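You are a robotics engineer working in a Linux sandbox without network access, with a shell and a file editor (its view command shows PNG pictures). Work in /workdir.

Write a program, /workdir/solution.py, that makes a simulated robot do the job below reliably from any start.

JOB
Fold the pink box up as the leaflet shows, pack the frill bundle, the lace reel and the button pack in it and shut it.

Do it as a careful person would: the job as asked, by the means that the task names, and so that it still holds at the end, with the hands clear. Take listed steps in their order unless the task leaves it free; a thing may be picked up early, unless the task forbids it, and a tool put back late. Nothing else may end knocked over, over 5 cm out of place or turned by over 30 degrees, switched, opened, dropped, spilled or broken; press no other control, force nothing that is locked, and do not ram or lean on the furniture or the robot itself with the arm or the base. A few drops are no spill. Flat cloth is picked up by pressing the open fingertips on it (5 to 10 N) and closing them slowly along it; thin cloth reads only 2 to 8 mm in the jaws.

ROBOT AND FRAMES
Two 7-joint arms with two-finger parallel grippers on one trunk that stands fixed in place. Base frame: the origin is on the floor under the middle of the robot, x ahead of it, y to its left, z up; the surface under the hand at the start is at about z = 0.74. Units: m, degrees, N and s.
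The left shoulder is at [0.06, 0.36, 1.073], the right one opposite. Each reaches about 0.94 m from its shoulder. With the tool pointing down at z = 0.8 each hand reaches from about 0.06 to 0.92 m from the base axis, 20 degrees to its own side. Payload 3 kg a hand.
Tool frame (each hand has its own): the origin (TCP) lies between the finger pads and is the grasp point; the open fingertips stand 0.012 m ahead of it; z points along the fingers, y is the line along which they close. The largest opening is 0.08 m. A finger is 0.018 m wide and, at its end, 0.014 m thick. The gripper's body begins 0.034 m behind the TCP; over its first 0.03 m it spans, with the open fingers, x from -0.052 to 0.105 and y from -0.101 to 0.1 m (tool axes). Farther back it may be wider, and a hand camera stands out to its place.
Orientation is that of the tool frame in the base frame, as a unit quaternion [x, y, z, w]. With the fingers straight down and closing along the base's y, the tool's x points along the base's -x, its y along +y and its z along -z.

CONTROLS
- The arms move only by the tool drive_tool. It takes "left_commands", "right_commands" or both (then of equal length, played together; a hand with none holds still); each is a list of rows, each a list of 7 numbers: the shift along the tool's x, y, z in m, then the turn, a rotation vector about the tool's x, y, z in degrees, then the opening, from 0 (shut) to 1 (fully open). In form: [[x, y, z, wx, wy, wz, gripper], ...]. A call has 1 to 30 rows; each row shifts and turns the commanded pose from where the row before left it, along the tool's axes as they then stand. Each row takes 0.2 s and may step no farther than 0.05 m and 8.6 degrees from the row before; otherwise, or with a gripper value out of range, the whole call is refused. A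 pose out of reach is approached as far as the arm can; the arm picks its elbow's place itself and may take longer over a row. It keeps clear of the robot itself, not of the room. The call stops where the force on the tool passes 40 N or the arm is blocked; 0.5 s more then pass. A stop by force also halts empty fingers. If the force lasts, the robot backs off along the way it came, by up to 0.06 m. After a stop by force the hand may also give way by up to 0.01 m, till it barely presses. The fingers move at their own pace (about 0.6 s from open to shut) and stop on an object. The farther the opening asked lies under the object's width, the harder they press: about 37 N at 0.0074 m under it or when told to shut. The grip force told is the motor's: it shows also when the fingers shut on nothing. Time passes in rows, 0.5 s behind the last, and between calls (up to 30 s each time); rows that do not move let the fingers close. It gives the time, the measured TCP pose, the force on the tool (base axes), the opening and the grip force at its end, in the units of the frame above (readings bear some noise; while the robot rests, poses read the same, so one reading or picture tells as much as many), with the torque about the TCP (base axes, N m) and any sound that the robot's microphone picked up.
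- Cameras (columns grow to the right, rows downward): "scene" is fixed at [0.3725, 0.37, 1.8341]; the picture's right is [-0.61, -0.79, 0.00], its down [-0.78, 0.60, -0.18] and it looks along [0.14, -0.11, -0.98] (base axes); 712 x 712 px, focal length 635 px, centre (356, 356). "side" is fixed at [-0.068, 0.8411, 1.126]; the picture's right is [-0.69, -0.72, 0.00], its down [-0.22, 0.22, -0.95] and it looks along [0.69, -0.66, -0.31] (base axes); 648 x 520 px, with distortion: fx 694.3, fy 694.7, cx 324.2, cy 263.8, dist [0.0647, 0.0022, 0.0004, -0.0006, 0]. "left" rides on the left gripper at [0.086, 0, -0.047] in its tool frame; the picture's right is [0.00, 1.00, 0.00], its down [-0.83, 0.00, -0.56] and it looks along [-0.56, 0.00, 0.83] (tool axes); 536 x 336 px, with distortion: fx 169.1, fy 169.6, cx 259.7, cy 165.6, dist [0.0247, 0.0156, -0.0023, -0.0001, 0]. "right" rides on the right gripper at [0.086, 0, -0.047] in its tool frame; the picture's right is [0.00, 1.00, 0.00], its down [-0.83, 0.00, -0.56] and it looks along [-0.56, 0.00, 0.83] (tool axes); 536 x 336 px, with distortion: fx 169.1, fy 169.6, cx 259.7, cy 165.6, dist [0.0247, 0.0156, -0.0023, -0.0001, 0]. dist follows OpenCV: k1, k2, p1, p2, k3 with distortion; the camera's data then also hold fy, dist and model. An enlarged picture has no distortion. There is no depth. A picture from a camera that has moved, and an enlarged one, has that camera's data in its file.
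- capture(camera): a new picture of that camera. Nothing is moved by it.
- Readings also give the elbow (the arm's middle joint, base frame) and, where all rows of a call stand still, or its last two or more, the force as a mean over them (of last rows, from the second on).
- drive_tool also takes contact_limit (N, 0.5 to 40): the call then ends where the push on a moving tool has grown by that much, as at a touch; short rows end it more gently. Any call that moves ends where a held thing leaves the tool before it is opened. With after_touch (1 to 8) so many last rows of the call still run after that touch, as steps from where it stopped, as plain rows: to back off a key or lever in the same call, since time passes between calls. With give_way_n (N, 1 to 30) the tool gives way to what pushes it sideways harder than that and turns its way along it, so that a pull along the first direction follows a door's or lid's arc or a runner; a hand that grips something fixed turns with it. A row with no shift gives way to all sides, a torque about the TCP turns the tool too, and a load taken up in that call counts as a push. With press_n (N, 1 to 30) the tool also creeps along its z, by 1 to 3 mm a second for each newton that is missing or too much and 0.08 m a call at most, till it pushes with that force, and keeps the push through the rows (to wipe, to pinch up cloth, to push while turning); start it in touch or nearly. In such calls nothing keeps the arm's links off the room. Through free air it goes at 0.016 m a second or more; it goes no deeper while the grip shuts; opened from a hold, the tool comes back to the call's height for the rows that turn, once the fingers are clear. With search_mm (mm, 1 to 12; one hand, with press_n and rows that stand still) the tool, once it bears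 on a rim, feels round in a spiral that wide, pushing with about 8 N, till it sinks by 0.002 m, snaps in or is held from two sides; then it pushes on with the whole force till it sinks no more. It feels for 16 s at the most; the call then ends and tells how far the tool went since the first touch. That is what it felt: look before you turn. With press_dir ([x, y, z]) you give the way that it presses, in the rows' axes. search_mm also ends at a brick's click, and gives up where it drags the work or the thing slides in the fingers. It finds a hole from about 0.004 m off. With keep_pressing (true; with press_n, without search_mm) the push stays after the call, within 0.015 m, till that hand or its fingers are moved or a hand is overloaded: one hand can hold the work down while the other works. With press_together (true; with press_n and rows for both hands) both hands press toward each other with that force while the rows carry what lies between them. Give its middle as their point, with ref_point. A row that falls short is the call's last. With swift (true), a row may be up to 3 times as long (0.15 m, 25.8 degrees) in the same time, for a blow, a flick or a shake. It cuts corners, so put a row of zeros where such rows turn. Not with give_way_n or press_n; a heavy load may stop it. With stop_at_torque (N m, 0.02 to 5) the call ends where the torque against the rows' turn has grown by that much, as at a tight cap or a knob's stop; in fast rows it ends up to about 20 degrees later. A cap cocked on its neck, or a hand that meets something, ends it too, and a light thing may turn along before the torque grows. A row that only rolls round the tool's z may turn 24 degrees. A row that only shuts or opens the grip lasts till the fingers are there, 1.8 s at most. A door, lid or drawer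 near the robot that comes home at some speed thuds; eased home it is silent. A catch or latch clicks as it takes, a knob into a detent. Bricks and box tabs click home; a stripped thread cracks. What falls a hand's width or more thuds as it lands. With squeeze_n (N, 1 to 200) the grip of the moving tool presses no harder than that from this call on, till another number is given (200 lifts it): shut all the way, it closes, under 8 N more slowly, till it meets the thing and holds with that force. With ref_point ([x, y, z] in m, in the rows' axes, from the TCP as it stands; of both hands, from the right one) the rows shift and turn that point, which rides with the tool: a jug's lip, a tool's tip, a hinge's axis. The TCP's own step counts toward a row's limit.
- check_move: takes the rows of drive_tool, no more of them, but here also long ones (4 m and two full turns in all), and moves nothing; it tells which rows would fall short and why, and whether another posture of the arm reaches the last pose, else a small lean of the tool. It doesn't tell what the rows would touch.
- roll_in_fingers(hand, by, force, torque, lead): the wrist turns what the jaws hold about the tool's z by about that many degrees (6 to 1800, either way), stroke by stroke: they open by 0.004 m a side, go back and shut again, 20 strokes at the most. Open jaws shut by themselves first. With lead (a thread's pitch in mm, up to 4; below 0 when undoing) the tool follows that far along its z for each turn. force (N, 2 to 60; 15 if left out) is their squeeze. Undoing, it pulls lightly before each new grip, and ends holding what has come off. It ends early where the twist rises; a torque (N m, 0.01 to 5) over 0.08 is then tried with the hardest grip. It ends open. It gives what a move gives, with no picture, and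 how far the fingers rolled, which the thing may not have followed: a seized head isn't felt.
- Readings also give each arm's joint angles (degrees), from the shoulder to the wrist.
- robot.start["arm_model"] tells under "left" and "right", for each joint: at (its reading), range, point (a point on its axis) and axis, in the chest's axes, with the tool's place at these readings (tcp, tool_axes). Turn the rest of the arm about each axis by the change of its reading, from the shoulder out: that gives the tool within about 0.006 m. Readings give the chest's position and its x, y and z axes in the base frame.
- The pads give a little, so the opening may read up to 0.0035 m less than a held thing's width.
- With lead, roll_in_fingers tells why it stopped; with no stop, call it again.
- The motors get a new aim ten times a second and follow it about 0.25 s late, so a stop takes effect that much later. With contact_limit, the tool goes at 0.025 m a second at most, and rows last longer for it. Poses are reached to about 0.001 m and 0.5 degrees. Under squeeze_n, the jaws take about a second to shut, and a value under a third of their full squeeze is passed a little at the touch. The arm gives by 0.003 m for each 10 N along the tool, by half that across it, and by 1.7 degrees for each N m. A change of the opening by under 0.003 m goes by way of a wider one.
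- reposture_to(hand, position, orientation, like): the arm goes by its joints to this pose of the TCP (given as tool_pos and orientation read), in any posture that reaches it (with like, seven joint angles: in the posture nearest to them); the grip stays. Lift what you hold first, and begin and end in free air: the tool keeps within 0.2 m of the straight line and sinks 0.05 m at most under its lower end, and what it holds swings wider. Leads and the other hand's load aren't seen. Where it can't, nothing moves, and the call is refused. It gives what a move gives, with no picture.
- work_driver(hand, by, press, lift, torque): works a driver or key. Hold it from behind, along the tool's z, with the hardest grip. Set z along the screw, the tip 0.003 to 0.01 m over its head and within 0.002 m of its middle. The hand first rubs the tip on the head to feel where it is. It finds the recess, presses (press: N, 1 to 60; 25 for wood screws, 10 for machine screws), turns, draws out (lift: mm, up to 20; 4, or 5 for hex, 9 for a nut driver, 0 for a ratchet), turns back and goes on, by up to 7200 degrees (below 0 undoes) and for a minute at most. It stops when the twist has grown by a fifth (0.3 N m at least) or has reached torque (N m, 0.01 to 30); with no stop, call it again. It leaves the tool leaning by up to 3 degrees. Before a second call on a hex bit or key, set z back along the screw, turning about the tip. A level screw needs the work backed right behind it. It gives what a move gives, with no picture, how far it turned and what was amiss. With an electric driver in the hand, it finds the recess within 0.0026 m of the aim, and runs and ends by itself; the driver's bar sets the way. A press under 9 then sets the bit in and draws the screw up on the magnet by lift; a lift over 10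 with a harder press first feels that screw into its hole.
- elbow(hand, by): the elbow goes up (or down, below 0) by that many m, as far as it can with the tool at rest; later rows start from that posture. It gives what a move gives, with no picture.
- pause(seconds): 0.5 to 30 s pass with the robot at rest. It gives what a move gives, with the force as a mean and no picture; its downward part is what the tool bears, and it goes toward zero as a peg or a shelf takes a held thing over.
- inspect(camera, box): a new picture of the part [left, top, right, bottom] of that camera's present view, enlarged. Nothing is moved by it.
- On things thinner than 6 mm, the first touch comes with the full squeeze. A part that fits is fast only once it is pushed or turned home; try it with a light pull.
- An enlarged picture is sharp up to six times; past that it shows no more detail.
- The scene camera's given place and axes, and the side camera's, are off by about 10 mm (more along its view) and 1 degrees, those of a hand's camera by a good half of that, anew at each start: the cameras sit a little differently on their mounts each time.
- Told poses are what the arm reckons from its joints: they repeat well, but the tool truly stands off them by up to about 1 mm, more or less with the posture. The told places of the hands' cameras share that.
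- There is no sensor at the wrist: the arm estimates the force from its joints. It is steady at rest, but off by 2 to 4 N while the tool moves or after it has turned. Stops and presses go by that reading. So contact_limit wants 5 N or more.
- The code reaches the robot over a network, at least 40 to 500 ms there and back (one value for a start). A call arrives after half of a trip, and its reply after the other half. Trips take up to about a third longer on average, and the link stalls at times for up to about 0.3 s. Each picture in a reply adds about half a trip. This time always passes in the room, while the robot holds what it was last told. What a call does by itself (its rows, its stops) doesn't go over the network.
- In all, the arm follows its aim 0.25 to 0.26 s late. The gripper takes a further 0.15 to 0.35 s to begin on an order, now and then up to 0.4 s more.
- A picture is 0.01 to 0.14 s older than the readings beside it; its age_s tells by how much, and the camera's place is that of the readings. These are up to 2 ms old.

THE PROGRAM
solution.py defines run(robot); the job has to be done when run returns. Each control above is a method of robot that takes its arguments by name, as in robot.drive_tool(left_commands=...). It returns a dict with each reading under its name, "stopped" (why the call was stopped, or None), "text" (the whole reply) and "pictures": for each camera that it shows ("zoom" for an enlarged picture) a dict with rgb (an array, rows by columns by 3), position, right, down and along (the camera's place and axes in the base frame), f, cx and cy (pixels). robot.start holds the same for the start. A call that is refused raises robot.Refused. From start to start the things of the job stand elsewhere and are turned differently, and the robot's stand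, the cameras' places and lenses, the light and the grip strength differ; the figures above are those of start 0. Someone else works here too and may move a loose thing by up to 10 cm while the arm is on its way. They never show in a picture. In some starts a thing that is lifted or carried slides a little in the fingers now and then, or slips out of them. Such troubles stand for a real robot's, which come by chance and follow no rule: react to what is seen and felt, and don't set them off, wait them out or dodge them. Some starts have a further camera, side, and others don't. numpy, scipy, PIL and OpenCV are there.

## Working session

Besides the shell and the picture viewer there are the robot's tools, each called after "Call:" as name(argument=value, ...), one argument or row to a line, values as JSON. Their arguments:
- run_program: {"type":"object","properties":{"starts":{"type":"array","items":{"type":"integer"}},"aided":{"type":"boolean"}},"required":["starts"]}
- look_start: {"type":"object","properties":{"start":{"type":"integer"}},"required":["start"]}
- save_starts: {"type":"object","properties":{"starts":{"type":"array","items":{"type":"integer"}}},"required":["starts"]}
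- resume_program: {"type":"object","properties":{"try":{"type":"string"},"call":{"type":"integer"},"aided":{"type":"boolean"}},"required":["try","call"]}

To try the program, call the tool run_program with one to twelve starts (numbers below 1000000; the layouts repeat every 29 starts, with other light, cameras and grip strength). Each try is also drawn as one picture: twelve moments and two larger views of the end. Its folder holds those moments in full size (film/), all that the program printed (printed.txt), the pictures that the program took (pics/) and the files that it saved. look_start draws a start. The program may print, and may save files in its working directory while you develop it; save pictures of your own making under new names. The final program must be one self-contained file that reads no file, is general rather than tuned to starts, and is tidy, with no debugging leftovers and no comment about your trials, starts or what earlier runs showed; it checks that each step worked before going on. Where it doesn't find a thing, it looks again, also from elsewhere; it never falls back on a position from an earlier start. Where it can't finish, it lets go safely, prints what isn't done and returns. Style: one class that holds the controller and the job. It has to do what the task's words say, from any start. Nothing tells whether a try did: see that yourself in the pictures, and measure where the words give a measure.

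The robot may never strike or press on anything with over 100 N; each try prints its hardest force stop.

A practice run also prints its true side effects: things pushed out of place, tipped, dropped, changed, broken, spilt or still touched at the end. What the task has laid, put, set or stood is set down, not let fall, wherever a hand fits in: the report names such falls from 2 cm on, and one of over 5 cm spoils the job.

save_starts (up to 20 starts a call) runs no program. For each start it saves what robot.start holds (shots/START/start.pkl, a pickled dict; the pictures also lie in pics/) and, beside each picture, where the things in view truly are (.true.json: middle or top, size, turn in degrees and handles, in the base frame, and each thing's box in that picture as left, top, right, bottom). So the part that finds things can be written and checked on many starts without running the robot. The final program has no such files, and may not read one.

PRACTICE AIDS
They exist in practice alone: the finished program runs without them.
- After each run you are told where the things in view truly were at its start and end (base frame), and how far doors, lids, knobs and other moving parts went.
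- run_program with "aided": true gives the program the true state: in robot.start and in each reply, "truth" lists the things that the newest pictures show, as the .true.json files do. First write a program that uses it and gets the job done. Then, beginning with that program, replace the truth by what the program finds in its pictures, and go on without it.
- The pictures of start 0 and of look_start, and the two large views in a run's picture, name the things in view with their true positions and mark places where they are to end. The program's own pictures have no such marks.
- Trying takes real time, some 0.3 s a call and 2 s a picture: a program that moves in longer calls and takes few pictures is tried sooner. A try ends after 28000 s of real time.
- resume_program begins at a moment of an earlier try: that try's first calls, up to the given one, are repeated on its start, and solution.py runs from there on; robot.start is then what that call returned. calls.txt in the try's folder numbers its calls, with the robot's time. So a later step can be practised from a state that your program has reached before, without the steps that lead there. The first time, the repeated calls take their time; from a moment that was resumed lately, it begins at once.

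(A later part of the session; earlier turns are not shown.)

View /workdir/w/m0.png

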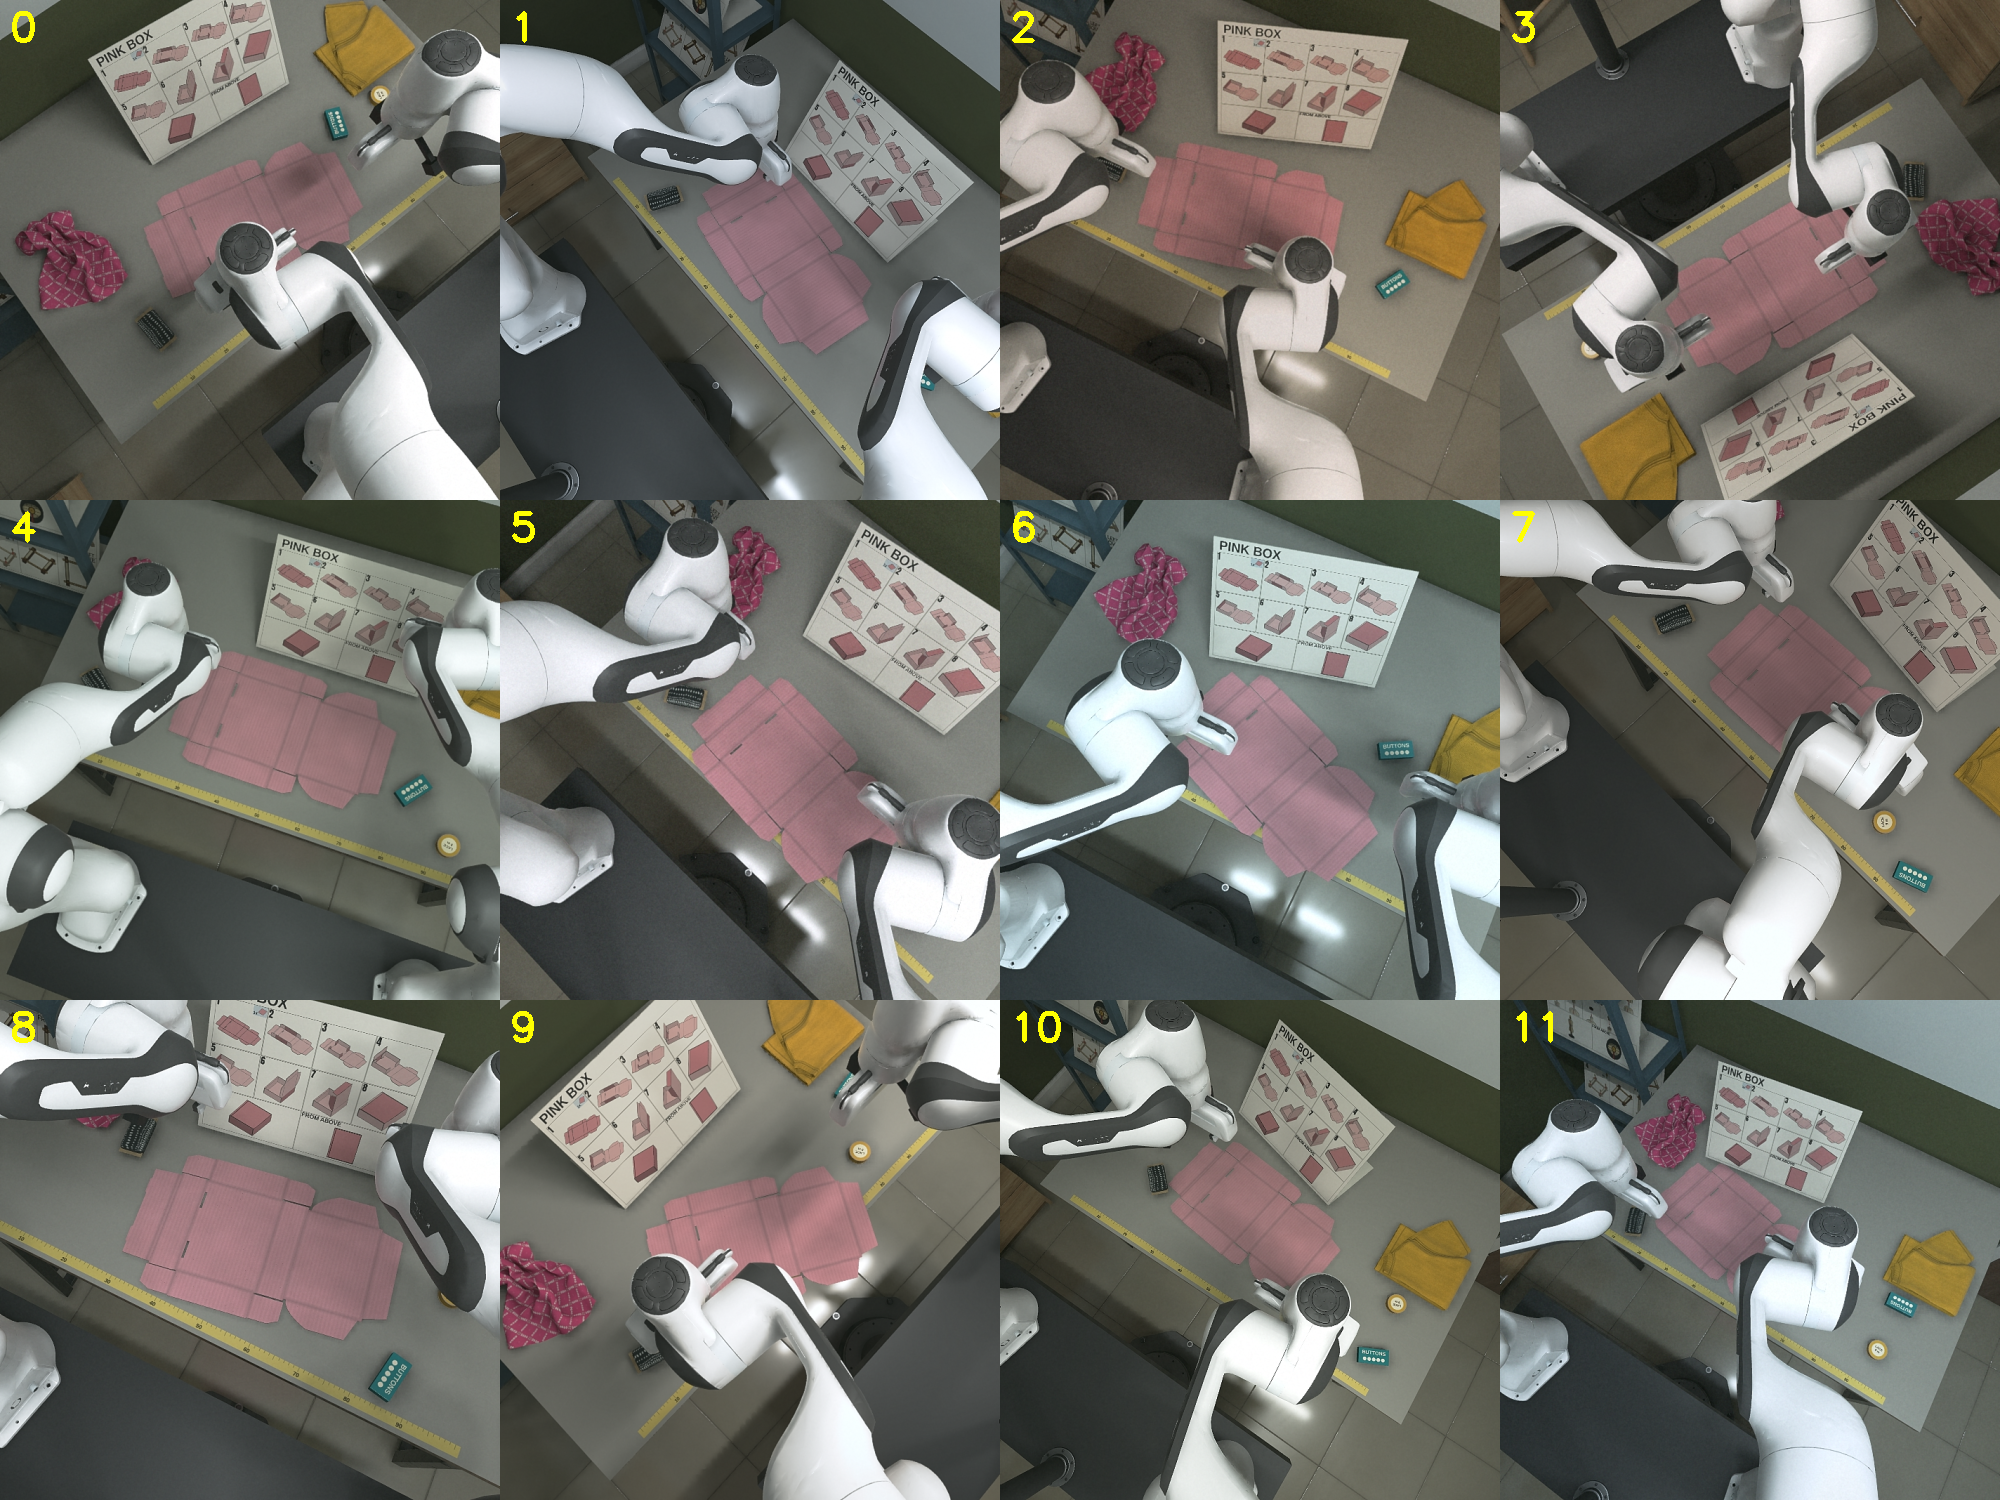

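View /workdir/w/m1.png

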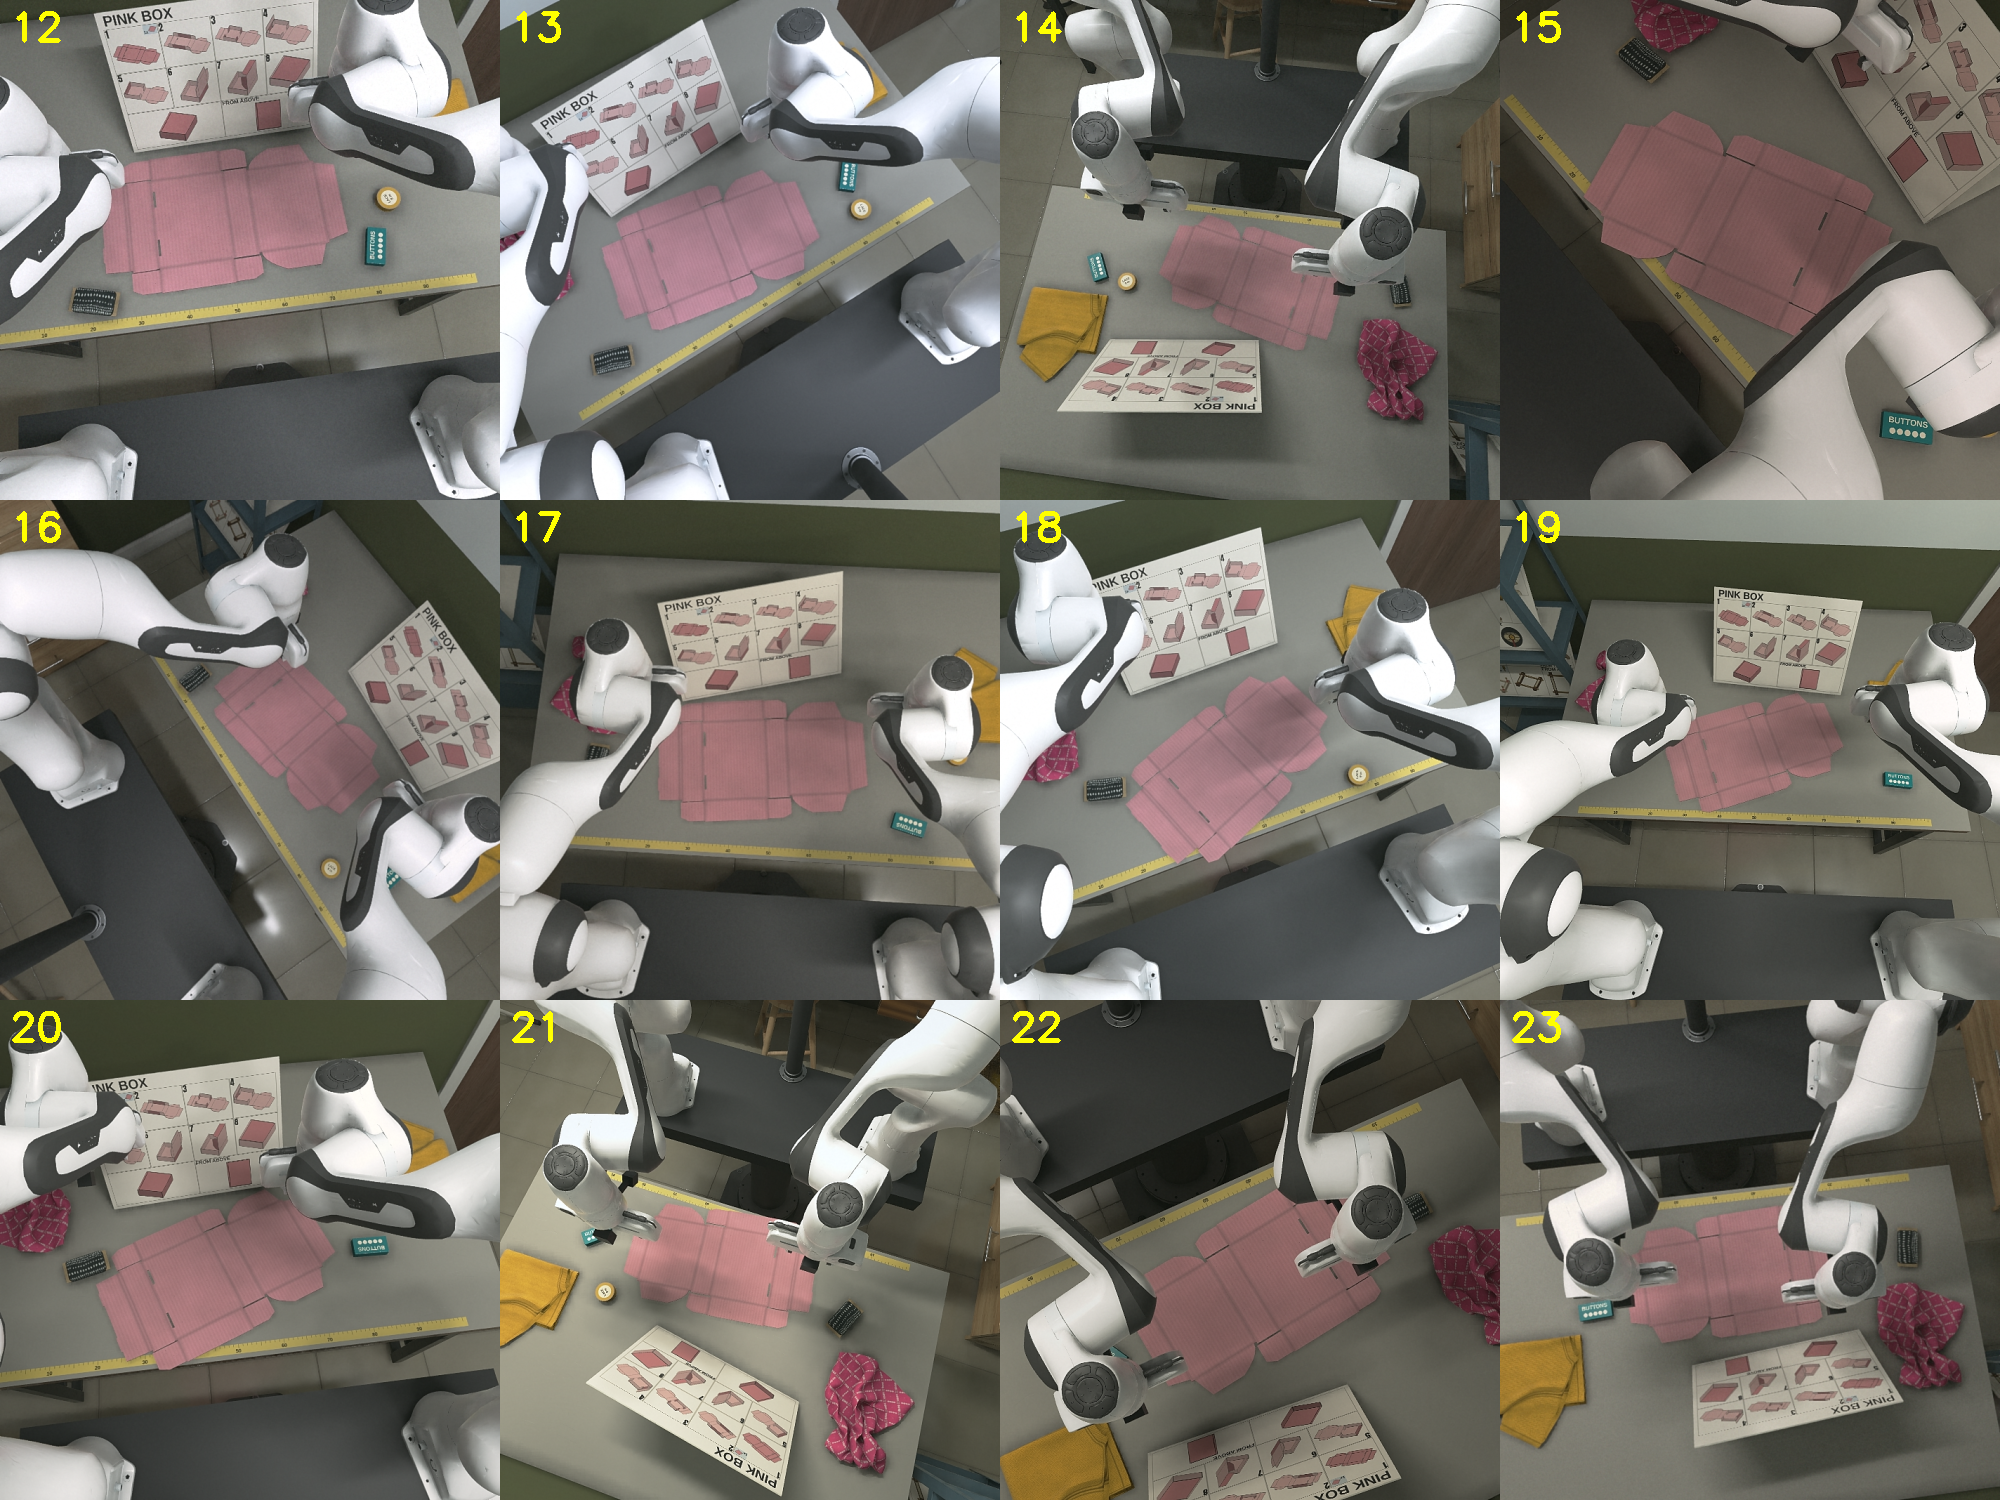

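```bash
cd /workdir; cat > solution.py <<'E'
import numpy as np
from PIL import Image
def run(robot):
    r = robot.drive_tool(left_commands=[[0,0.04,-0.01,0,0,0,1]]*7, right_commands=[[0,-0.04,-0.01,0,0,0,1]]*7)
    print(r['text'])
    print(r.keys(), r['pictures'].keys())
    r = robot.capture(camera='scene')
    print(r.keys())
    for box in ([130,0,470,230],[135,10,300,120],[280,0,445,110],[145,80,310,190],[290,70,455,180],[130,200,510,430],[130,200,260,330],[130,310,260,440],[290,190,420,320],[300,290,430,420],[390,190,520,320],[390,280,520,410]):
        r = robot.inspect(camera='scene', box=box)
        p = r['pictures']['zoom']
        print({k:(v if k!='rgb' else v.shape) for k,v in p.items()}, r.get('t'))
E
```

```text
(no output)
```

Call:
run_program(
  starts=[12],
  aided=true,
)

```text
start 12: the program ran to its end; ended at 10 s after 14 calls; force stops 0; side effects: none; picture: runs/003_start12/film.png
truly, at the start (base frame, m): pink box middle [0.527, 0.117, 0.741], turned -179.0 degrees; frill bundle middle [0.369, 0.333, 0.75], turned -104.0 degrees; pink box inside top [0.527, 0.115, 0.743], turned -179.0 degrees; lace reel middle [0.513, -0.315, 0.75], turned 19.0 degrees; button pack middle [0.411, -0.267, 0.75], turned -13.0 degrees; pink box lid flap middle [0.533, -0.193, 0.741], turned to 0.0 degrees (shut 90.0, open 0.0); pink box inner wall middle [0.524, 0.284, 0.741], turned to -0.0 degrees (shut 90.0, open 0.0); pink box wall top middle [0.524, 0.255, 0.741], turned to -0.0 degrees (shut 90.0, open 0.0); pink box front wall middle [0.525, 0.225, 0.741], turned to -0.0 degrees (shut 90.0, open 0.0); pink box lid middle [0.531, -0.094, 0.741], turned to 0.0 degrees (shut 90.0, open 0.0); pink box left lid wing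 middle [0.649, -0.095, 0.741], turned to 0.0 degrees (shut 90.0, open 0.0); pink box right front ear middle [0.397, 0.222, 0.741], turned to -0.0 degrees (shut 90.0, open 0.0); pink box left front ear middle [0.653, 0.227, 0.741], turned to -0.0 degrees (shut 90.0, open 0.0); pink box right lid wing middle [0.414, -0.1, 0.741], turned to 0.0 degrees (shut 90.0, open 0.0); pink box back wall middle [0.529, 0.009, 0.741], turned to -0.0 degrees (shut 90.0, open 0.0); pink box left back ear middle [0.657, 0.012, 0.741], turned to 0.0 degrees (shut 90.0, open 0.0)
truly, at the end (base frame, m): pink box middle [0.527, 0.117, 0.741], turned -179.0 degrees; frill bundle middle [0.369, 0.333, 0.75], turned -104.0 degrees; pink box inside top [0.527, 0.115, 0.743], turned -179.0 degrees; lace reel middle [0.513, -0.315, 0.75], turned 19.0 degrees; button pack middle [0.411, -0.267, 0.75], turned -13.0 degrees; yellow t-shirt middle [0.722, -0.444, 0.748], its own corners (two of the hem, then the upper outer ends) [[0.788, -0.323, 0.742], [0.781, -0.324, 0.756], [0.859, -0.424, 0.749], [0.868, -0.435, 0.75]], the middle of its top edge [0.626, -0.346, 0.763], 32% lying open; pink scarf middle [0.745, 0.509, 0.758], its own corners [[0.784, 0.484, 0.741], [0.845, 0.59, 0.741], [0.65, 0.602, 0.741], [0.615, 0.441, 0.741]], 37% lying open; pink box lid flap middle [0.533, -0.193, 0.741], turned to 0.0 degrees (shut 90.0, open 0.0); pink box inner wall middle [0.524, 0.284, 0.741], turned to -0.0 degrees (shut 90.0, open 0.0)
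truly, parts that move: pink box lid flap turns from 90 (shut) to 0 (open) degrees: 0 at the start, 0 to 0 on the way, 0 at the end; pink box inner wall turns from 90 (shut) to 0 (open) degrees: -0 at the start, -0 to -0 on the way, -0 at the end; pink box wall top turns from 90 (shut) to 0 (open) degrees: -0 at the start, -0 to -0 on the way, -0 at the end; pink box front wall turns from 90 (shut) to 0 (open) degrees: -0 at the start, -0 to -0 on the way, -0 at the end; pink box lid turns from 90 (shut) to 0 (open) degrees: 0 at the start, 0 to 0 on the way, 0 at the end; pink box left lid wing turns from 90 (shut) to 0 (open) degrees: 0 at the start, 0 to 0 on the way, 0 at the end; pink box right front ear turns from 90 (shut) to 0 (open) degrees: -0 at the start, -0 to -0 on the way, -0 at the end; pink box left front ear turns from 90 (shut) to 0 (open) degrees: -0 at the start, -0 to -0 on the way, -0 at the end
.2549]), 'along': array([ 0.2528, -0.0328, -0.967 ]), 'f': 2984.2, 'cx': 328.0, 'cy': 1536.2, 'age_s': 0.047, 'rgb': (712, 712, 3)} None
{'position': array([0.1652, 0.0324, 1.7488]), 'right': array([-0.1286, -0.9917,  0.    ]), 'down': array([-0.9589,  0.1243, -0.2549]), 'along': array([ 0.2528, -0.0328, -0.967 ]), 'f': 2984.2, 'cx': 910.5, 'cy': 1309.6, 'age_s': 0.038, 'rgb': (712, 712, 3)} None
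{'position': array([0.1652, 0.0324, 1.7488]), 'right': array([-0.1286, -0.9917,  0.    ]), 'down': array([-0.9589,  0.1243, -0.2549]), 'along': array([ 0.2528, -0.0328, -0.967 ]), 'f': 2984.2, 'cx': 284.8, 'cy': 1352.8, 'age_s': 0.039, 'rgb': (712, 712, 3)} None
{'position': array([0.1652, 0.0324, 1.7488]), 'right': array([-0.1286, -0.9917,  0.    ]), 'down': array([-0.9589,  0.1243, -0.2549]), 'along': array([ 0.2528, -0.0328, -0.967 ]), 'f': 1295.8, 'cx': 423.5, 'cy': 432.8, 'age_s': 0.034, 'rgb': (712, 712, 3)} None
{'position': array([0.1652, 0.0324, 1.7488]), 'right': array([-0.1286, -0.9917,  0.    ]), 'down': array([-0.9589,  0.1243, -0.2549]), 'along': array([ 0.2528, -0.0328, -0.967 ]), 'f': 3787.7, 'cx': 1237.8, 'cy': 854.4, 'age_s': 0.042, 'rgb': (712, 712, 3)} None
{'position': array([0.1652, 0.0324, 1.7488]), 'right': array([-0.1286, -0.9917,  0.    ]), 'down': array([-0.9589,  0.1243, -0.2549]), 'along': array([ 0.2528, -0.0328, -0.967 ]), 'f': 3787.7, 'cx': 1237.8, 'cy': 251.9, 'age_s': 0.05, 'rgb': (712, 712, 3)} None
{'position': array([0.1652, 0.0324, 1.7488]), 'right': array([-0.1286, -0.9917,  0.    ]), 'down': array([-0.9589,  0.1243, -0.2549]), 'along': array([ 0.2528, -0.0328, -0.967 ]), 'f': 3787.7, 'cx': 361.5, 'cy': 909.2, 'age_s': 0.055, 'rgb': (712, 712, 3)} None
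{'position': array([0.1652, 0.0324, 1.7488]), 'right': array([-0.1286, -0.9917,  0.    ]), 'down': array([-0.9589,  0.1243, -0.2549]), 'along': array([ 0.2528, -0.0328, -0.967 ]), 'f': 3787.7, 'cx': 306.7, 'cy': 361.5, 'age_s': 0.023, 'rgb': (712, 712, 3)} None
{'position': array([0.1652, 0.0324, 1.7488]), 'right': array([-0.1286, -0.9917,  0.    ]), 'down': array([-0.9589,  0.1243, -0.2549]), 'along': array([ 0.2528, -0.0328, -0.967 ]), 'f': 3787.7, 'cx': -186.2, 'cy': 909.2, 'age_s': 0.044, 'rgb': (712, 712, 3)} None
{'position': array([0.1652, 0.0324, 1.7488]), 'right': array([-0.1286, -0.9917,  0.    ]), 'down': array([-0.9589,  0.1243, -0.2549]), 'along': array([ 0.2528, -0.0328, -0.967 ]), 'f': 3787.7, 'cx': -186.2, 'cy': 416.2, 'age_s': 0.039, 'rgb': (712, 712, 3)} None
```

```bash
cd /workdir; ls runs/ runs/003_start12 runs/003_start12/pics runs/003_start12/film; head -c 2500 runs/003_start12/printed.txt; cat runs/003_start12/calls.txt
```

```text
runs/:
003_start12

runs/003_start12:
calls.txt
film
film.png
pics
printed.txt
solution.py

runs/003_start12/film:
00_0s.png
01_0s.png
02_3s.png
03_3s.png
04_3s.png
05_3s.png
06_8s.png
07_8s.png
08_8s.png
09_8s.png
10_10s.png
11_10s.png

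runs/003_start12/pics:
000_left.json
000_left.png
000_right.json
000_right.png
000_scene.json
000_scene.png
000_side.json
000_side.png
002_scene.json
002_scene.png
003_zoom.json
003_zoom.png
004_zoom.json
004_zoom.png
005_zoom.json
005_zoom.png
006_zoom.json
006_zoom.png
007_zoom.json
007_zoom.png
008_zoom.json
008_zoom.png
009_zoom.json
009_zoom.png
010_zoom.json
010_zoom.png
011_zoom.json
011_zoom.png
013_zoom.json
013_zoom.png
014_zoom.json
014_zoom.png
015_zoom.json
015_zoom.png
t: 2.3
left_tool_pos: [0.501, 0.5693, 1.0723]
left_orientation: [-0.001, 1.0, -0.001, 0.0]
left_contact_force: [-1.1, 0.2, -0.6]
left_wrist_torque: [-0.06, -0.15, 0.0]
left_finger_gap: 0.0801
left_finger_force: 0.1
left_joint angles: [-9.4, -10.4, -15.3, 129.8, -3.1, 60.3, -22.9]
left_elbow: [0.077, 0.385, 1.398]
right_tool_pos: [0.5866, -0.465, 1.0607]
right_orientation: [0.0, 1.0, 0.002, -0.001]
right_contact_force: [0.0, -2.1, 0.8]
right_wrist_torque: [0.35, 0.11, -0.06]
right_finger_gap: 0.0801
right_finger_force: 0.1
right_joint angles: [-1.3, -1.1, -9.9, 121.5, 0.0, 59.7, -11.3]
right_elbow: [0.135, -0.3761, 1.3911]
left joints allow a turn about the tool's z of: [190.0, -140.0]
right joints allow a turn about the tool's z of: [130.0, -190.0]
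chest position: [0.0003, 0.0, 1.073]
chest axes: [[1.0, 0.0, 0.0001], [0.0, 1.0, 0.0], [-0.0001, 0.0, 1.0]]
dict_keys(['stopped', 'text', 't', 'left_tool_pos', 'left_orientation', 'left_contact_force', 'left_wrist_torque', 'left_finger_gap', 'left_finger_force', 'left_joint angles', 'left_elbow', 'right_tool_pos', 'right_orientation', 'right_contact_force', 'right_wrist_torque', 'right_finger_gap', 'right_finger_force', 'right_joint angles', 'right_elbow', "left joints allow a turn about the tool's z of", "right joints allow a turn about the tool's z of", 'chest position', 'chest axes', 'truth', 'pictures']) dict_keys([])
dict_keys(['stopped', 'text', 'taken', 'truth', 'pictures'])
{'position': array([0.1652, 0.0324, 1.7488]), 'right': array([-0.1286, -0.9917,  0.    ]), 'down': array([-0.9589,  0.1243, -0.2549]), 'along': array([ 0.2528, -0.0328, -0.967 ]), 'f': 1448.2, 'cx': 473.3, 'cy': 745.5, 'age_s': 0.027, 'rgb': (712, 712, 3)} None
{'position': array([0.1652, 0.0324, 1.7488]), 'right': array([-0.1286, -0.9917,  0.    ]), 'down': array([-0.9589,  0.1243, -0.2549]), 'along': array([ 0.2528, -0.0328, -0.967 ]), 'f': 2984.2, 'cx': 953.6, 'cy': 1536.2, 'age_s': 0.032, 'rgb': (712, 712, 3)} None
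{'position': array([0.1652, 0.0324, 1.7488]), 'right': array([-0.1286, -0.9917,  0.    ]), 'down': array([-0.9589,  0.1243, -0.2549]), 'along': array([ 0.2528, -0.0328, -0.967 ]), 'f': 2984.2, 'cx': 328.0, 'cy': 1536.2, 'age_s': 0.047, 'rgb': (712, 712, 3)} None
{'position': array([0.1652, 0.0324, 1.7488]), 'right': array([-0.1286, -0.9917,  0.    ]), 'down': array([-0.9589,  0.1243, -0.2549]), 'along': array([ 0.2528, -0.0328, -0.967 ]), 'f': 2984.2, 'cx': 910.5, 'cy': 1309.6, 'age_s': 0.038, 'rgb': (712, 712, 3)} None1 2.3 s drive_tool
2 2.7 s capture
3 3.3 s inspect
4 3.8 s inspect
5 4.4 s inspect
6 5.0 s inspect
7 5.5 s inspect
8 6.0 s inspect
9 6.7 s inspect
10 7.3 s inspect
11 7.8 s inspect
12 8.4 s inspect
13 9.0 s inspect
14 9.5 s inspect
```

View /workdir/runs/003_start12/film.png

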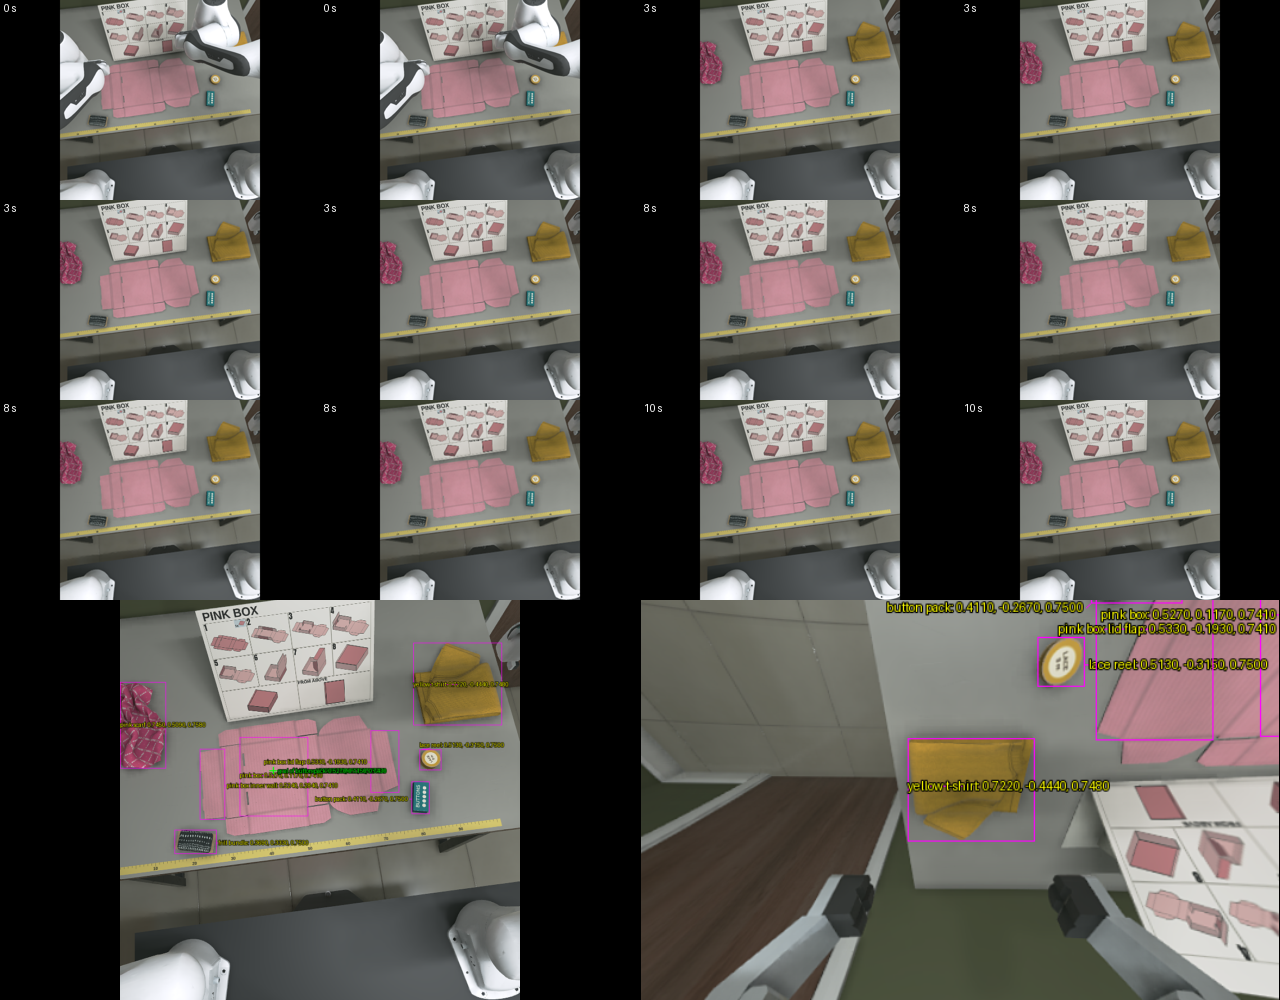

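```bash
cd /workdir; python3 -c "
from PIL import Image
import numpy as np
L=lambda n: np.array(Image.open(f'runs/003_start12/pics/{n:03d}_zoom.png').convert('RGB'))
Image.fromarray(np.vstack([np.hstack([L(4),L(5)])[:600],np.hstack([L(6),L(7)])[100:600]])).resize((1900,1468),Image.LANCZOS).save('w/leaf.png')
Image.fromarray(np.vstack([np.hstack([L(9),L(11),L(14)]),np.hstack([L(10),L(13),L(15)])])).save('w/blank.png')
"
```

```text
(no output)
```

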